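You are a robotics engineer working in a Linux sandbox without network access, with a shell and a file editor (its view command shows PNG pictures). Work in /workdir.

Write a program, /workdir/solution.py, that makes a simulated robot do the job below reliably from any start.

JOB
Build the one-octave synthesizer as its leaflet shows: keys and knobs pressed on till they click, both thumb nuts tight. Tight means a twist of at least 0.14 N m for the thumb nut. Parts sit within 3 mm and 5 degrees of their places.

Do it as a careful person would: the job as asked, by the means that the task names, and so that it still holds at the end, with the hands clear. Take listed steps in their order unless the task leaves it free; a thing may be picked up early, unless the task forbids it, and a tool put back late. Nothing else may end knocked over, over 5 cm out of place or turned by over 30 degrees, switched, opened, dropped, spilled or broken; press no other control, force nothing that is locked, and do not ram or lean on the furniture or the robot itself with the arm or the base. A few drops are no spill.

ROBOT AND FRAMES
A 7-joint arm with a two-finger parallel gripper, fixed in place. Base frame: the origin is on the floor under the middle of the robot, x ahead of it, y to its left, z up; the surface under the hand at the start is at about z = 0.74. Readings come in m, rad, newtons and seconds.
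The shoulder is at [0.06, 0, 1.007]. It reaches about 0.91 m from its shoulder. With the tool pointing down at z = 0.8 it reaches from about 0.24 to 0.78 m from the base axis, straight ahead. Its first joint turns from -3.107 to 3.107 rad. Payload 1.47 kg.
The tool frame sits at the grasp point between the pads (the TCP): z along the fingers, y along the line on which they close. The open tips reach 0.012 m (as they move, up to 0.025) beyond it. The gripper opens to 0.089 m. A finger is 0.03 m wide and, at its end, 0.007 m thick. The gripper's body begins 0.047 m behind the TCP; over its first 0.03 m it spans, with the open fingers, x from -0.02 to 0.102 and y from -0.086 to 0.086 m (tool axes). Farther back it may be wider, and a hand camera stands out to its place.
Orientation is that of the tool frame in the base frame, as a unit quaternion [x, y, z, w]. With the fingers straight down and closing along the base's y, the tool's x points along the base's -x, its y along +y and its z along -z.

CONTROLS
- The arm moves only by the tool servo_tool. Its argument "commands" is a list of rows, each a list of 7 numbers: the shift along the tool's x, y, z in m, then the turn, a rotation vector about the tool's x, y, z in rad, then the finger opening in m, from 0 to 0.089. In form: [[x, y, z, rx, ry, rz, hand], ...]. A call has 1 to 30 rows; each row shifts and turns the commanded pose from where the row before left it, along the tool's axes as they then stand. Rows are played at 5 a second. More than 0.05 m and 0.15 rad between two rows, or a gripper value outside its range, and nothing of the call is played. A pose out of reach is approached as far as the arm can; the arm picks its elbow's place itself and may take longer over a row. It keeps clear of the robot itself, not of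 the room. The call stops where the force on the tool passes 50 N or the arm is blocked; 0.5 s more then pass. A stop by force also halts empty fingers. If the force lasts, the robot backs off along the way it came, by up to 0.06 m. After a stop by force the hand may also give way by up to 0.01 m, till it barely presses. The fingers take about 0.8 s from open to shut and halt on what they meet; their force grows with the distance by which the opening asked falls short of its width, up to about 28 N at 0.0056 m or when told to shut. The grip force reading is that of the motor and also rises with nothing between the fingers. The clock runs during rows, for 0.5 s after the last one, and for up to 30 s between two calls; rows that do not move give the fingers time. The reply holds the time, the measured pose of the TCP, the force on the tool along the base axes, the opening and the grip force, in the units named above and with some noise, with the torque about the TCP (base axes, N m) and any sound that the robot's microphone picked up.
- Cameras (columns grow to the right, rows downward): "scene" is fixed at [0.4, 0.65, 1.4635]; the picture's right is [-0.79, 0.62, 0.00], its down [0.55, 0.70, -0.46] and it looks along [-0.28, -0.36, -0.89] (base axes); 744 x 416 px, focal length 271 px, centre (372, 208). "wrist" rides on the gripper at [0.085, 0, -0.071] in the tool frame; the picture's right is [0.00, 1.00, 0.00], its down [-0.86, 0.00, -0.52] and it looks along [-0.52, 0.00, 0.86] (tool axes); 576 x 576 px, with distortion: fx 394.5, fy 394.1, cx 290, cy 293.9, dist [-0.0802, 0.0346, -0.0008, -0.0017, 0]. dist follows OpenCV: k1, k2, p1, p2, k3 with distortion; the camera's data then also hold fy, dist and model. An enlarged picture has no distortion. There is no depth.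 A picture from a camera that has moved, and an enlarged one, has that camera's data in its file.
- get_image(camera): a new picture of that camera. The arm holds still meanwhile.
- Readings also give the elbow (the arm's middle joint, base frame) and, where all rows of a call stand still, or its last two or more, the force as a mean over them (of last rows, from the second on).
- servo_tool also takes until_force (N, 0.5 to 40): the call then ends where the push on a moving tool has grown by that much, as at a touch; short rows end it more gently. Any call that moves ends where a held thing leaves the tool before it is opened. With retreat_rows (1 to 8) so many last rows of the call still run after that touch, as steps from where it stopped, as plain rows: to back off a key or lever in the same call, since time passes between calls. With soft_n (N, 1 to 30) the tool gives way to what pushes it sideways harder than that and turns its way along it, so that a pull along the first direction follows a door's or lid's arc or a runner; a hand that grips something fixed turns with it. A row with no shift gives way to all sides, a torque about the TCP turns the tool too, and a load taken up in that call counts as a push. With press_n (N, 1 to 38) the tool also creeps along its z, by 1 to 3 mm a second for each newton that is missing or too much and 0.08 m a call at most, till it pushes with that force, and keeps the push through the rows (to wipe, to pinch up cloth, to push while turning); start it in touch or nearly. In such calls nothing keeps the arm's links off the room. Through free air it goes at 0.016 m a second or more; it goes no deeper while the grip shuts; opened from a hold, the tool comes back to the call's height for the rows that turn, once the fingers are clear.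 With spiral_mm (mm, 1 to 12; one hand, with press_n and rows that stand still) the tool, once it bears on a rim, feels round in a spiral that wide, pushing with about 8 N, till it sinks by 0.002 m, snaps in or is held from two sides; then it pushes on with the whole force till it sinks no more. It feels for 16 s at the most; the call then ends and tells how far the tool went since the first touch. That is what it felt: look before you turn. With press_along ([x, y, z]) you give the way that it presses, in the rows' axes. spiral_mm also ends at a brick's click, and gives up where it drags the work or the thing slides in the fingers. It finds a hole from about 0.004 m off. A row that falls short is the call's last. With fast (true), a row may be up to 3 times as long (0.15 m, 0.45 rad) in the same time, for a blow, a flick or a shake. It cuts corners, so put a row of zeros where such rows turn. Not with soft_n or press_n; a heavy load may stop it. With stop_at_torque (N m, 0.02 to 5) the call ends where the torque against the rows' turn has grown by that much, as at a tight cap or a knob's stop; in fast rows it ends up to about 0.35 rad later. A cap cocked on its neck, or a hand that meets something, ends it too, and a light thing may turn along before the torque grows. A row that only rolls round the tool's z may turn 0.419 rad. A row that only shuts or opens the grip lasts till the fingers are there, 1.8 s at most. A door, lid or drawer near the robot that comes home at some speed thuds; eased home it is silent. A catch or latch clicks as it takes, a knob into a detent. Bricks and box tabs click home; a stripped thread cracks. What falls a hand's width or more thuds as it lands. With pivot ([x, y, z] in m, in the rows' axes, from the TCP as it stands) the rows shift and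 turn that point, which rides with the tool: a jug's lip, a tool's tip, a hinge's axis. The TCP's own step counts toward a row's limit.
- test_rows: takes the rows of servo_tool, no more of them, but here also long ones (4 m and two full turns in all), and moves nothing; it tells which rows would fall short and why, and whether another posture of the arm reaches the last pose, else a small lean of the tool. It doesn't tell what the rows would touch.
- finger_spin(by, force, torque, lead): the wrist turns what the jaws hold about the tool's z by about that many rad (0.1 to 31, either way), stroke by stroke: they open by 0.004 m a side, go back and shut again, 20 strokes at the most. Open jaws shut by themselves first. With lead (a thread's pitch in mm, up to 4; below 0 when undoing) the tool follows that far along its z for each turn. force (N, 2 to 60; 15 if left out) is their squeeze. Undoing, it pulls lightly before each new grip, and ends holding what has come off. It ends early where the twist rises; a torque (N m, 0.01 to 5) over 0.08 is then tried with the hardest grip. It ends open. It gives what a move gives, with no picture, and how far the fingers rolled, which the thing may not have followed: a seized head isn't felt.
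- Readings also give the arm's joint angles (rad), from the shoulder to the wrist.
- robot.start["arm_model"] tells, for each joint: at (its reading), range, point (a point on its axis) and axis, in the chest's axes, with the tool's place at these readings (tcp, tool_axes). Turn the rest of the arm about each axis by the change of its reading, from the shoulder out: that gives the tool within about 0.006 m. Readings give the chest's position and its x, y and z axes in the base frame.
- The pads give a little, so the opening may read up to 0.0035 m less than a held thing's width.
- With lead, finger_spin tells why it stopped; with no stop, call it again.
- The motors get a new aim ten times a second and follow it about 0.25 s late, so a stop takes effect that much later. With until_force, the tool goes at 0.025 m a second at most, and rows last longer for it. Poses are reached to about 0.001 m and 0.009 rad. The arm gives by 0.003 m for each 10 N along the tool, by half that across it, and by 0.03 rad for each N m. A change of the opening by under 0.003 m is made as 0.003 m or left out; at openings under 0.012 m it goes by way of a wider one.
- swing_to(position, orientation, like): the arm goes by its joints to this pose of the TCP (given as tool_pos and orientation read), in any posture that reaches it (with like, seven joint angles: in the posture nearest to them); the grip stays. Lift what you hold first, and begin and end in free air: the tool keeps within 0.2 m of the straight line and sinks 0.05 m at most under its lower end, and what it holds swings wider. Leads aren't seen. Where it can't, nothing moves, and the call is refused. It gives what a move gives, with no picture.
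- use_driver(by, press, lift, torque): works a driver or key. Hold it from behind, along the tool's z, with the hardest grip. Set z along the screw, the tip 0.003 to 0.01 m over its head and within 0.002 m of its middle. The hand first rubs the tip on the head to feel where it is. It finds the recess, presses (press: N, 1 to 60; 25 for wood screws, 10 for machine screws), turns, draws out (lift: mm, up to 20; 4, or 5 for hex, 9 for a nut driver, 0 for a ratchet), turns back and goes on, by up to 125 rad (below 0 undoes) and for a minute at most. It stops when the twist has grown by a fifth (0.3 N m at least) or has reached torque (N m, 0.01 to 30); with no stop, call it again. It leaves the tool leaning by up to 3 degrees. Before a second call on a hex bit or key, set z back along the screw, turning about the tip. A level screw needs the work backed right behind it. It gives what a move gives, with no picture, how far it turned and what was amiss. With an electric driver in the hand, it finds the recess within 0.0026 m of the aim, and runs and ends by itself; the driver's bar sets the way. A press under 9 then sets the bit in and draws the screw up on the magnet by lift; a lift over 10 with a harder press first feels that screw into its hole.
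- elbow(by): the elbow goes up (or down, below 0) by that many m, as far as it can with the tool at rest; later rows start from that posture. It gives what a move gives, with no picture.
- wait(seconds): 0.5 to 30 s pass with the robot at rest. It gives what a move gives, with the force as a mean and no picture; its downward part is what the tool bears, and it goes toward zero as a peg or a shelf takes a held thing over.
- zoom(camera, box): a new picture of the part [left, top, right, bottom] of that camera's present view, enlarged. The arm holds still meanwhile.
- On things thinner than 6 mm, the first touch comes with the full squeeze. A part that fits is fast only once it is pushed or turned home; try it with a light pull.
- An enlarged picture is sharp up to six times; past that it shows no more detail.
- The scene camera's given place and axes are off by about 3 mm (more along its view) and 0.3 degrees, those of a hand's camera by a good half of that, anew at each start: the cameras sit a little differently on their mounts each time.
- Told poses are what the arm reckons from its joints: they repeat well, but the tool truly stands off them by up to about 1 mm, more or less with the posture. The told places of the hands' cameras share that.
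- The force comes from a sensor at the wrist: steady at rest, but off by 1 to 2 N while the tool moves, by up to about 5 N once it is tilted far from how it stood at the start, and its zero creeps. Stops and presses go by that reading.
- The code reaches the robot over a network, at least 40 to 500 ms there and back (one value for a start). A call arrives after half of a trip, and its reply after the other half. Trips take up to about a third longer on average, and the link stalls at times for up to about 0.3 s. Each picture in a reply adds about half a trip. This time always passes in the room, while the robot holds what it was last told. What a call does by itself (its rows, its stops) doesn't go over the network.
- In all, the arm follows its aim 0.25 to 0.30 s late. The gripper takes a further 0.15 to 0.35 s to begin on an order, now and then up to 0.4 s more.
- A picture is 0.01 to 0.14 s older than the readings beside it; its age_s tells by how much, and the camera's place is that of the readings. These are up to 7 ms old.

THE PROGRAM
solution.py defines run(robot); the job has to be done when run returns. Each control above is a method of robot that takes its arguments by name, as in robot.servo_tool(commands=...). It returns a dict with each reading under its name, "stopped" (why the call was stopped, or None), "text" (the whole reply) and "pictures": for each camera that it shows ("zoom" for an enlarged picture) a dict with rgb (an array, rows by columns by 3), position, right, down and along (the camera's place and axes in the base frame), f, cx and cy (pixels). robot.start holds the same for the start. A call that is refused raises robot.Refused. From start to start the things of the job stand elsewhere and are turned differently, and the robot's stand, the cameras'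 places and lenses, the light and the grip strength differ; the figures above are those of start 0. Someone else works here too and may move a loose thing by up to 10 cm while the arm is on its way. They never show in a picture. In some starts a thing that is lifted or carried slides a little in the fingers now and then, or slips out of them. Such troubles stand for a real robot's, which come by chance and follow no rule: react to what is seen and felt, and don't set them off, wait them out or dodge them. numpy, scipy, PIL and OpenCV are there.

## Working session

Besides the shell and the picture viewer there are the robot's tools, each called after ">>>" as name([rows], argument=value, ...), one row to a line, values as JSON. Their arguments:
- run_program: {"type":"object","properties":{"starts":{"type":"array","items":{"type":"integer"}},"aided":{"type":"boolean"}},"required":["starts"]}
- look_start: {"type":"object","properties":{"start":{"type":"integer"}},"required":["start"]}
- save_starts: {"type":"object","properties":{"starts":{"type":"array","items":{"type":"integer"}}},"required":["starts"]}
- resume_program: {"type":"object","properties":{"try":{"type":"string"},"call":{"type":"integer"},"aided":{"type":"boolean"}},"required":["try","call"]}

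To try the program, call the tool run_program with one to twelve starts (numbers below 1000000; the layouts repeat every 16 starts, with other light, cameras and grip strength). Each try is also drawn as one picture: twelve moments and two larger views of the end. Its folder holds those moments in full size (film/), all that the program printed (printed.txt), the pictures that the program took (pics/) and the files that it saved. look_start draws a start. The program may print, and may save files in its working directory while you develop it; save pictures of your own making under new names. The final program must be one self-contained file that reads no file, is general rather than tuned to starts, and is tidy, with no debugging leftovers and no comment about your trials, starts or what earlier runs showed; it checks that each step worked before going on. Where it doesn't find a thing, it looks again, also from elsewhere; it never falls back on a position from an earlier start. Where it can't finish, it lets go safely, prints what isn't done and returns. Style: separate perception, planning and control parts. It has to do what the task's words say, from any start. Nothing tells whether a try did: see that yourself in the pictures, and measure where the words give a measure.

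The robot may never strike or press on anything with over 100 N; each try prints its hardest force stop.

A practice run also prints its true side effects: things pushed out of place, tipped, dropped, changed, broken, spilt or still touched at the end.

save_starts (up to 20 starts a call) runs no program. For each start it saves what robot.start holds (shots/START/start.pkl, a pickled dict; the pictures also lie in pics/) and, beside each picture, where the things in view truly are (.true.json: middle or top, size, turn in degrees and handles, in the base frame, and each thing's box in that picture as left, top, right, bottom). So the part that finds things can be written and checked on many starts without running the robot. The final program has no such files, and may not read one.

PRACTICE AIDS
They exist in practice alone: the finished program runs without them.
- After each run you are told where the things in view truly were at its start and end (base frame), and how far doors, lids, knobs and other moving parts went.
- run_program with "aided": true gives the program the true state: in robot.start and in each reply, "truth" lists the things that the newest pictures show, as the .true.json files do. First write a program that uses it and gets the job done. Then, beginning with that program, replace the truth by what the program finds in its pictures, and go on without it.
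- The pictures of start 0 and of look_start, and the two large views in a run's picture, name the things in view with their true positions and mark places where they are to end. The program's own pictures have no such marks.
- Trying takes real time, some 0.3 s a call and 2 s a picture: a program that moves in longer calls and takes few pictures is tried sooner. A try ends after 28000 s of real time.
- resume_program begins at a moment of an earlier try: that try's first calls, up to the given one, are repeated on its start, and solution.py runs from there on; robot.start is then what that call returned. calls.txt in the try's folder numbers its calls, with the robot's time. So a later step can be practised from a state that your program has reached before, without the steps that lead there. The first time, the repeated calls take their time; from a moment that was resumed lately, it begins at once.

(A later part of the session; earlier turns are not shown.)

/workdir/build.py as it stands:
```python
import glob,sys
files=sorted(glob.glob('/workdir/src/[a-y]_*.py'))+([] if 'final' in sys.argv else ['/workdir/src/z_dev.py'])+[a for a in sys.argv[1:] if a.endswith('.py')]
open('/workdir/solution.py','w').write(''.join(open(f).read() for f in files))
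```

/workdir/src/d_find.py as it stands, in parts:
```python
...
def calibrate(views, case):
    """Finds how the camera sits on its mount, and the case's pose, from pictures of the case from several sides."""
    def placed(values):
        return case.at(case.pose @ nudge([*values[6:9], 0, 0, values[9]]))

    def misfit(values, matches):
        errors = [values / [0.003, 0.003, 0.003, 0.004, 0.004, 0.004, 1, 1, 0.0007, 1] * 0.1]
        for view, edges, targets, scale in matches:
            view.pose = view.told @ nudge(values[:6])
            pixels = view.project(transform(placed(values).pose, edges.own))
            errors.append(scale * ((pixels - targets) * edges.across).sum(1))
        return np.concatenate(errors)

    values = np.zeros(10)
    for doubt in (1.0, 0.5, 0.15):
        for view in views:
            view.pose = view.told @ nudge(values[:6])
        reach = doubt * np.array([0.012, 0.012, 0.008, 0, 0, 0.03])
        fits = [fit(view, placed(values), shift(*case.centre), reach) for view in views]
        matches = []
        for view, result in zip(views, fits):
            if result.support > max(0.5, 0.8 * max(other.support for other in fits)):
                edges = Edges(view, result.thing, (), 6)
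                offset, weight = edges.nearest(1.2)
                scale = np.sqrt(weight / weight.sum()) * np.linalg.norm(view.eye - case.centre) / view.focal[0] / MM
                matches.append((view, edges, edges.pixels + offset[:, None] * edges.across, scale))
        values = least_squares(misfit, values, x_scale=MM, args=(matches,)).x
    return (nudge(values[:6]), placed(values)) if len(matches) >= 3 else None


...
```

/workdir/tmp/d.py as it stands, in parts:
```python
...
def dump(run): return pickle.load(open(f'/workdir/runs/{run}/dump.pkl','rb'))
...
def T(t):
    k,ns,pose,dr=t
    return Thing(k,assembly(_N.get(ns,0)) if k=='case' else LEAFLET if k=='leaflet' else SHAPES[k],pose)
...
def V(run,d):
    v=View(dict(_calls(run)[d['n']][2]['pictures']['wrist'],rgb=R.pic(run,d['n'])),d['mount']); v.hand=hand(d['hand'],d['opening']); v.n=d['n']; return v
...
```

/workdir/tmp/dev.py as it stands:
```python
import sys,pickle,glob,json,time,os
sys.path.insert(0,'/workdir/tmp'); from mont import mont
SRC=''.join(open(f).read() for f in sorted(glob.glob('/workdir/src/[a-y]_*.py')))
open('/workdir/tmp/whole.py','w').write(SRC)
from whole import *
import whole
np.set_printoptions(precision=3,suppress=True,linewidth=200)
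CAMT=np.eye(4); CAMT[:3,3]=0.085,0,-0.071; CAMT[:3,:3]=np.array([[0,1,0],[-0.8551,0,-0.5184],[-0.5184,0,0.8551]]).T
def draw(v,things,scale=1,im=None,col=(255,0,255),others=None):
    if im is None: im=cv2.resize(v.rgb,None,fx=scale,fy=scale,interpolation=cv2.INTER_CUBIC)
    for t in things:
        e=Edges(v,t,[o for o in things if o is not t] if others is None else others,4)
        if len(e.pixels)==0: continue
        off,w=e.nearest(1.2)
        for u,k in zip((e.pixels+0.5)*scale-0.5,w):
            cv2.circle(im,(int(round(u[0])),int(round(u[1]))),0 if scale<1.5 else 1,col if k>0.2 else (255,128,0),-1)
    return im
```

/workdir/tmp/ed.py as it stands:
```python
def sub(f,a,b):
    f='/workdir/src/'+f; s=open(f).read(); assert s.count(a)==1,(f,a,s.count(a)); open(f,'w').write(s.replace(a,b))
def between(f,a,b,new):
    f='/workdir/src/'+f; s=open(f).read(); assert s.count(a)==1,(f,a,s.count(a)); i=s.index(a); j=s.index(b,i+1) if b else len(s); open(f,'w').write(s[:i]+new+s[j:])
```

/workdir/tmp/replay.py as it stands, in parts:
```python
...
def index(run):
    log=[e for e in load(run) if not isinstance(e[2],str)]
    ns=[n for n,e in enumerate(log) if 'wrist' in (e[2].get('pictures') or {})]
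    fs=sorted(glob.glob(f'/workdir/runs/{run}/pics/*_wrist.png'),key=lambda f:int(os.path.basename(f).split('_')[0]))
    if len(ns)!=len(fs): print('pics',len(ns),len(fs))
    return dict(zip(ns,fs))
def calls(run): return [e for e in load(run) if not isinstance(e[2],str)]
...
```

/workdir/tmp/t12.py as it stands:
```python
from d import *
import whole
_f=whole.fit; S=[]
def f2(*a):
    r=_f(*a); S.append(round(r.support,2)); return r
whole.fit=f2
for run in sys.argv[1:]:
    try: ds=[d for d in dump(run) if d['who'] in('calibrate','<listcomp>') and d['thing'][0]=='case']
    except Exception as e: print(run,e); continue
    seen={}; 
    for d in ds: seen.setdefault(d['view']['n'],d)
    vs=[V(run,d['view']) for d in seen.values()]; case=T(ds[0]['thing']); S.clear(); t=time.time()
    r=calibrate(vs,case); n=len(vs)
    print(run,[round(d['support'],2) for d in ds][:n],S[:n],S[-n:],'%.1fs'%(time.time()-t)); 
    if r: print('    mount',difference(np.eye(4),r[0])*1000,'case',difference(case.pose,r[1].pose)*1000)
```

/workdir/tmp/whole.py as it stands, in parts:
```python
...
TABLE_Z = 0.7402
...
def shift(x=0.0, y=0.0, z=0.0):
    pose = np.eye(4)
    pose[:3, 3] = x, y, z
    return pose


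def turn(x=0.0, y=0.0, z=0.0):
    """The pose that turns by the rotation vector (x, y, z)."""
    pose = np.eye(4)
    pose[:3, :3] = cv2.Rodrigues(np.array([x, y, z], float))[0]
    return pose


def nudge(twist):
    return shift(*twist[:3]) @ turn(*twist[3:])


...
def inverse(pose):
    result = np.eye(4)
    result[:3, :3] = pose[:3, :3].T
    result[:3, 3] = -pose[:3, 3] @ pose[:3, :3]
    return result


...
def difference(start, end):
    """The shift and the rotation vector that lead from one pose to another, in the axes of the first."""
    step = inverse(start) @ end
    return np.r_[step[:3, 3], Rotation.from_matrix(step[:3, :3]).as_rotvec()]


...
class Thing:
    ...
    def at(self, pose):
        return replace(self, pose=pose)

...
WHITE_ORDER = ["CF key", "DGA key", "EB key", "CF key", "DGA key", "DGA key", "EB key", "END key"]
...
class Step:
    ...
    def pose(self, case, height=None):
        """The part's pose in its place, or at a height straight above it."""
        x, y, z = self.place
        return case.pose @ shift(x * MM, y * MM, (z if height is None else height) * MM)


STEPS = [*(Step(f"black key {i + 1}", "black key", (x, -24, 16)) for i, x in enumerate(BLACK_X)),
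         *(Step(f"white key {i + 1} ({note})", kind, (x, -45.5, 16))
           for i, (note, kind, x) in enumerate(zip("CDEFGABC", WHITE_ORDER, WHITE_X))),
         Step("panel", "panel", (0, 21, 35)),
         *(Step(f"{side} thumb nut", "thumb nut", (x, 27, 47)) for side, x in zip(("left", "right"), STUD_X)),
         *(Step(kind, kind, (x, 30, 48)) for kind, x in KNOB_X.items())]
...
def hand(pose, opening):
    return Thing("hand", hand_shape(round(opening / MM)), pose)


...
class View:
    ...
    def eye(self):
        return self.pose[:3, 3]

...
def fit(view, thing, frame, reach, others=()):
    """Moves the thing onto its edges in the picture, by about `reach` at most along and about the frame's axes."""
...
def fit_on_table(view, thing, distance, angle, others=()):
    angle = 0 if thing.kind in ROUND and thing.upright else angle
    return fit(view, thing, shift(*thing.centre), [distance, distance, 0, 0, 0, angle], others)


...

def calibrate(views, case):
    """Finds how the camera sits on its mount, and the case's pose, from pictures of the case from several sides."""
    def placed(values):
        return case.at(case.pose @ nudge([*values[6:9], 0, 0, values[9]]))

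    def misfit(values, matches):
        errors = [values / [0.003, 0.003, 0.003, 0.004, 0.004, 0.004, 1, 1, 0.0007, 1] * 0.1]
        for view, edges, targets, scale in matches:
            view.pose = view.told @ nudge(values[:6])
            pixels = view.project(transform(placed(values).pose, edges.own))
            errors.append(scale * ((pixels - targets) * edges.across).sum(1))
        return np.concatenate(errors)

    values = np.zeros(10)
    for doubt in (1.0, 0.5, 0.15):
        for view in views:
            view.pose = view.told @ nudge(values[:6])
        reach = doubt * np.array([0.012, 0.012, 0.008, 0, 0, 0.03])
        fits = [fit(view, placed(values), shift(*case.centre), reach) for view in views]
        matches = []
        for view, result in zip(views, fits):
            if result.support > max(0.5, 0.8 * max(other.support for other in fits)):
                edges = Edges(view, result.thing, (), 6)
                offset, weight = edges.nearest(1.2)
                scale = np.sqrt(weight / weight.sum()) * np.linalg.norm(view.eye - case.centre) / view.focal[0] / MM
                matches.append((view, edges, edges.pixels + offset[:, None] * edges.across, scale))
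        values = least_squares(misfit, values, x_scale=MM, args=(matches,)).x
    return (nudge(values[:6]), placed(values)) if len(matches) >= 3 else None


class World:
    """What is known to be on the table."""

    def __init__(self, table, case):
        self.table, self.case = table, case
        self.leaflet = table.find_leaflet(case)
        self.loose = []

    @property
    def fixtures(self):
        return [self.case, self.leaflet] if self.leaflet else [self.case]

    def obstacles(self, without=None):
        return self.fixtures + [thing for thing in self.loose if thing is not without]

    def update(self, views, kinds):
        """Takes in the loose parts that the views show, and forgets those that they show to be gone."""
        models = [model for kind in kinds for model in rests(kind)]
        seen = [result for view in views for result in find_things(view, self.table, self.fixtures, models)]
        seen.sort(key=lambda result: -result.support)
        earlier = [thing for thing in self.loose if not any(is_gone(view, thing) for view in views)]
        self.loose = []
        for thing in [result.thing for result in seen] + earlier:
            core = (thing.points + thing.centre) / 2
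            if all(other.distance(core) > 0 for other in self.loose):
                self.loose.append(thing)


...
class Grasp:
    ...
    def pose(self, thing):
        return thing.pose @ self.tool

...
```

```bash
cd /workdir; cat > tmp/t16.py <<'E'
"""errors of inspect / gripped fits against truth, in the tool's level frame"""
from d import *
import collections
D=collections.defaultdict(list)
for run in sys.argv[1:]:
    L=R.calls(run); ds=dump(run); row=collections.defaultdict(list)
    last=None
    for d in ds:
        if d['who'] not in('inspect','gripped'): continue
        tool=d['view']['hand']
        if tool[2,2]>-0.99: continue
        t=T(d['out']); k='knob' if 'knob' in t.kind else 'white' if t.kind.split()[0].isupper() else t.kind
        if d['who']=='inspect': last=t
        else: D[k,'grip-insp'].append((t.centre-last.centre)@tool[:3,:3]*1000); row[k].append(D[k,'grip-insp'][-1][0])
        tr=L[d['n']][2].get('truth') or []
        o=min(tr,key=lambda o:np.linalg.norm(o['centre']-t.centre),default=None)
        if o and np.linalg.norm(o['centre']-t.centre)<0.004: D[k,d['who']].append((t.centre-o['centre'])@tool[:3,:3]*1000)
    print(run,{k:round(np.mean(v),2) for k,v in row.items()}, 'case z',np.round([ (T(d['out']).pose[2,3]-TABLE_Z)*1000 for d in ds if d['who']=='see_case'],1)[::6])
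for k in sorted(D): print(k,len(D[k]),np.round(np.mean(D[k],0),2),np.round(np.std(D[k],0),2))
E
python3 tmp/t16.py 018_start32 018_start33 018_start34 018_start40; python3 tmp/d.py 480 60 018_start32:663:gripped 018_start32:671:see_held:0 018_start32:671:see_held:1 018_start32:764:gripped 018_start32:798:gripped 018_start32:830:gripped
```

```text
018_start32 {'black key': np.float64(-0.23), 'white': np.float64(0.37), 'panel': np.float64(-0.15), 'thumb nut': np.float64(-0.7), 'knob': np.float64(-0.46)} case z [0.8 0.7 1.1 1.  0.8 1.2 1.4 1.3]
018_start33 {'black key': np.float64(-0.45), 'white': np.float64(-0.66), 'panel': np.float64(-1.09), 'thumb nut': np.float64(-0.38), 'knob': np.float64(-0.4)} case z [0.8 1.1 0.9 1.  1.4 1.  1.5 1.5]
018_start34 {'black key': np.float64(-0.28), 'white': np.float64(-0.47), 'panel': np.float64(-0.23), 'thumb nut': np.float64(-0.65), 'knob': np.float64(-0.23)} case z [0.1 0.2 0.6 0.5 0.9 0.4 0.8]
018_start40 {'black key': np.float64(-0.37), 'white': np.float64(-0.06), 'panel': np.float64(-0.71), 'thumb nut': np.float64(-0.81), 'knob': np.float64(-0.32)} case z [0.9 0.7 1.5 1.3 1.2 1.5 1.3 1.5 1.5]
('black key', 'grip-insp') 27 [-0.33  0.42  0.  ] [0.31 0.29 0.  ]
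('black key', 'gripped') 27 [-0.83  0.26 -0.2 ] [0.58 0.44 0.  ]
('black key', 'inspect') 27 [-0.47  0.16 -0.2 ] [0.64 0.59 0.  ]
('knob', 'grip-insp') 16 [-0.35  0.22 -0.  ] [0.26 0.23 0.  ]
('knob', 'gripped') 1 [-1.51 -0.24 -0.2 ] [0. 0. 0.]
('knob', 'inspect') 1 [-1.14 -0.39 -0.2 ] [0. 0. 0.]
('panel', 'grip-insp') 4 [-0.55  0.02 -0.  ] [0.38 0.38 0.  ]
('panel', 'gripped') 4 [-1.65 -0.14 -0.2 ] [0.46 0.52 0.  ]
('panel', 'inspect') 4 [-1.04 -0.12 -0.2 ] [0.39 0.35 0.  ]
('thumb nut', 'grip-insp') 8 [-0.64  0.24 -0.  ] [0.18 0.21 0.  ]
('thumb nut', 'gripped') 8 [-1.07 -0.2   0.3 ] [0.64 0.53 0.  ]
('thumb nut', 'inspect') 8 [-0.49 -0.12 -0.7 ] [0.31 0.36 0.  ]
('white', 'grip-insp') 35 [-0.24  0.31 -0.  ] [0.84 0.35 0.  ]
('white', 'gripped') 35 [-0.63  0.11 -0.2 ] [0.75 0.55 0.  ]
('white', 'inspect') 38 [-0.29 -0.01 -0.2 ] [0.63 0.6  0.  ]
```

View /workdir/tmp/m.png

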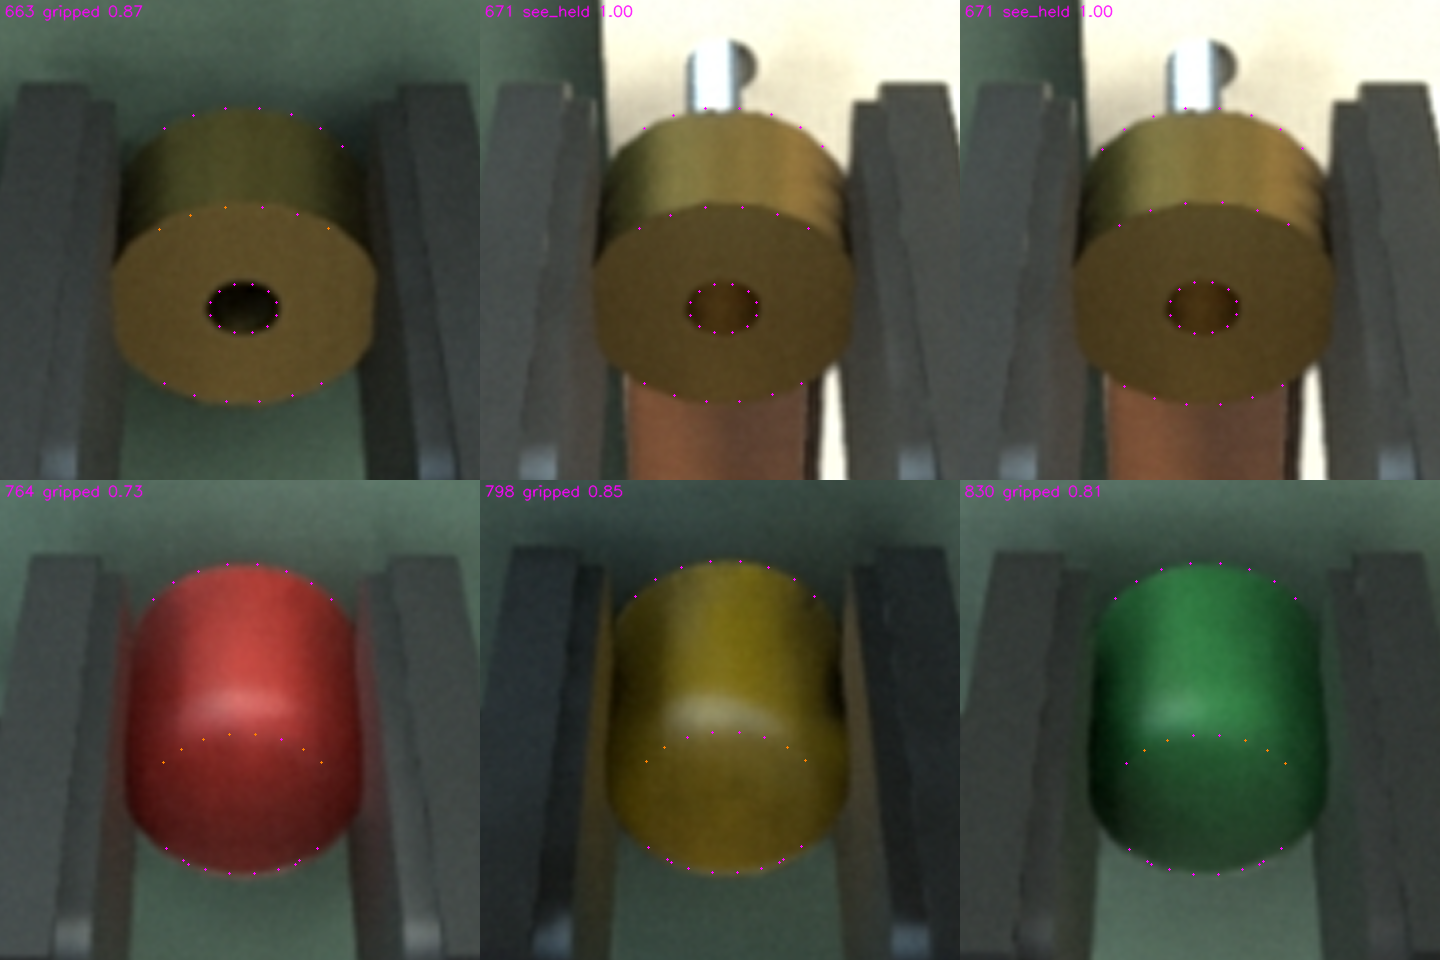

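```bash
cd /workdir; cat > tmp/t17.py <<'E'
"""believed offset of engaged parts under calibration variants"""
from d import *
import collections,whole
src=open('/workdir/tmp/whole.py').read()
i=src.index('def calibrate(views'); j=src.index('class World')
ns=dict(whole.__dict__); exec(src[i:j].replace('1, 1, 0.0007, 1]','1, 1, 0.00001, 1]'),ns); cal2=ns['calibrate']
D=collections.defaultdict(list)
for run in sys.argv[1:]:
    ds=dump(run); seen={}
    for d in ds:
        if d['who']=='calibrate': seen.setdefault(d['view']['n'],d)
    first=list(seen.values())
    m2,c2=cal2([V(run,d['view']) for d in first],T(first[0]['thing']))
    m1=[d for d in ds if d['who']=='see_case'][0]['view']['mount']
    print(run,difference(np.eye(4),m1)*1000,difference(np.eye(4),m2)*1000)
    by={}
    for d in ds:
        if d['who']=='gripped': g=d; slid=False
        if d['who']=='see_case': c=d; by[len(T(d['out']).shape.solids)]=[g,d,None]
        if d['who']=='see_held' and by: by[max(by)][2]=d if d['n']>by[max(by)][1]['n'] and (by[max(by)][2] is None or by[max(by)][2]['n']==d['n']) else by[max(by)][2]
    for i,(g,c,e) in enumerate(by.values()):
        step=STEPS[i]; k='knob' if 'knob' in step.kind else 'white' if step.kind in WHITE_ORDER else step.kind
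        for name,m,zr in (('old',m1,0.0015),('m2 free',m2,0.0015),('m2 fix',m2,0),('m1 fix',m1,0)):
            vg=V(run,dict(g['view'],mount=m)); r=fit_on_table(vg,T(g['out']),0.002,0.02); held=inverse(vg.hand.pose)@r.thing.pose
            vc=V(run,dict(c['view'],mount=m)); case=T(c['out']); case.pose=case.pose.copy()
            if name!='old': case.pose[2,3]=TABLE_Z
            case=fit(vc,case,case.pose,[0.002,0.002,zr,0,0,0.012],[r.thing.at(vc.hand.pose@held)]).thing
            p=(inverse(case.pose)@e['view']['hand']@held)[:2,3]*1000-step.place[:2]
            D[k,name].append(np.r_[p,(case.pose[2,3]-TABLE_Z)*1000])
for k in sorted(D): print(k,len(D[k]),np.round(np.mean(D[k],0),2),np.round(np.std(D[k],0),2))
E
python3 tmp/t17.py 018_start32 018_start33 018_start34 018_start40
```

```text
018_start32 [-0.754  0.842 -2.334  2.038  3.015  0.31 ] [-0.757  0.055 -1.675 -0.202  2.989  0.224]
018_start33 [ 1.235 -0.933  1.841  0.67  -3.666 -0.919] [ 1.233 -1.56   2.375 -1.136 -3.708 -0.991]
018_start34 [ 1.768  0.32  -2.562 -0.738 -2.637  0.789] [ 1.776  0.063 -2.347 -1.477 -2.659  0.681]
018_start40 [ 0.397  0.941 -1.485 -1.046  0.277  0.515] [ 0.47  -0.085 -0.631 -3.8   -0.039  0.01 ]
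('black key', 'm1 fix') 20 [ 0.19 -0.18  0.  ] [0.26 0.21 0.  ]
('black key', 'm2 fix') 20 [0.16 0.11 0.  ] [0.3  0.23 0.  ]
('black key', 'm2 free') 20 [0.16 0.1  0.02] [0.29 0.22 0.14]
('black key', 'old') 20 [ 0.16 -0.29  0.68] [0.26 0.22 0.32]
('knob', 'm1 fix') 16 [-0.25  0.06  0.  ] [0.49 0.34 0.  ]
('knob', 'm2 fix') 16 [-0.11  0.26  0.  ] [0.33 0.27 0.  ]
('knob', 'm2 free') 16 [-0.07 -0.17  0.72] [0.27 0.27 0.19]
('knob', 'old') 16 [-0.09 -0.79  1.37] [0.27 0.39 0.32]
('panel', 'm1 fix') 4 [0.53 0.72 0.  ] [0.72 0.6  0.  ]
('panel', 'm2 fix') 4 [ 0.21 -0.08  0.  ] [0.33 0.11 0.  ]
('panel', 'm2 free') 4 [ 0.33 -0.13  0.48] [0.49 0.32 0.21]
('panel', 'old') 4 [ 0.72 -0.02  1.22] [1.1  0.29 0.38]
('thumb nut', 'm1 fix') 8 [-0.07 -0.08  0.  ] [0.77 0.57 0.  ]
('thumb nut', 'm2 fix') 8 [-0.04  0.17  0.  ] [0.53 0.64 0.  ]
('thumb nut', 'm2 free') 8 [-0.1  -0.13  0.51] [0.39 0.53 0.2 ]
('thumb nut', 'old') 8 [-0.13 -0.79  1.13] [0.39 0.59 0.36]
('white', 'm1 fix') 32 [ 0.08 -0.61  0.  ] [0.32 0.75 0.  ]
('white', 'm2 fix') 32 [-0.02 -0.31  0.  ] [0.29 0.49 0.  ]
('white', 'm2 free') 32 [-0.08 -0.33  0.24] [0.26 0.48 0.17]
('white', 'old') 32 [-0.13 -0.77  1.04] [0.24 0.76 0.32]
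```

```bash
cd /workdir; python3 - <<'E'
import sys; sys.path.insert(0,'tmp')
from ed import *
sub('d_find.py','nudge([*values[6:9], 0, 0, values[9]])','shift(*values[6:8]) @ turn(z=values[8])')
sub('d_find.py','0.004, 1, 1, 0.0007, 1]','0.004, 1, 1, 1]')
sub('d_find.py','values = np.zeros(10)','values = np.zeros(9)')
E
python3 tmp/t12.py 017_start1; python3 build.py
```

```text
017_start1 [0.89, 0.52, 0.85, 0.86, 0.52, 0.54] [0.88, 0.8, 0.84, 0.85, 0.84, 0.84] [0.88, 0.83, 0.83, 0.84, 0.85, 0.84] 2.3s
    mount [ 2.34  -1.871  3.707 -2.835  1.745  1.498] case [ 4.181  1.059  0.     0.     0.    -4.165]
```

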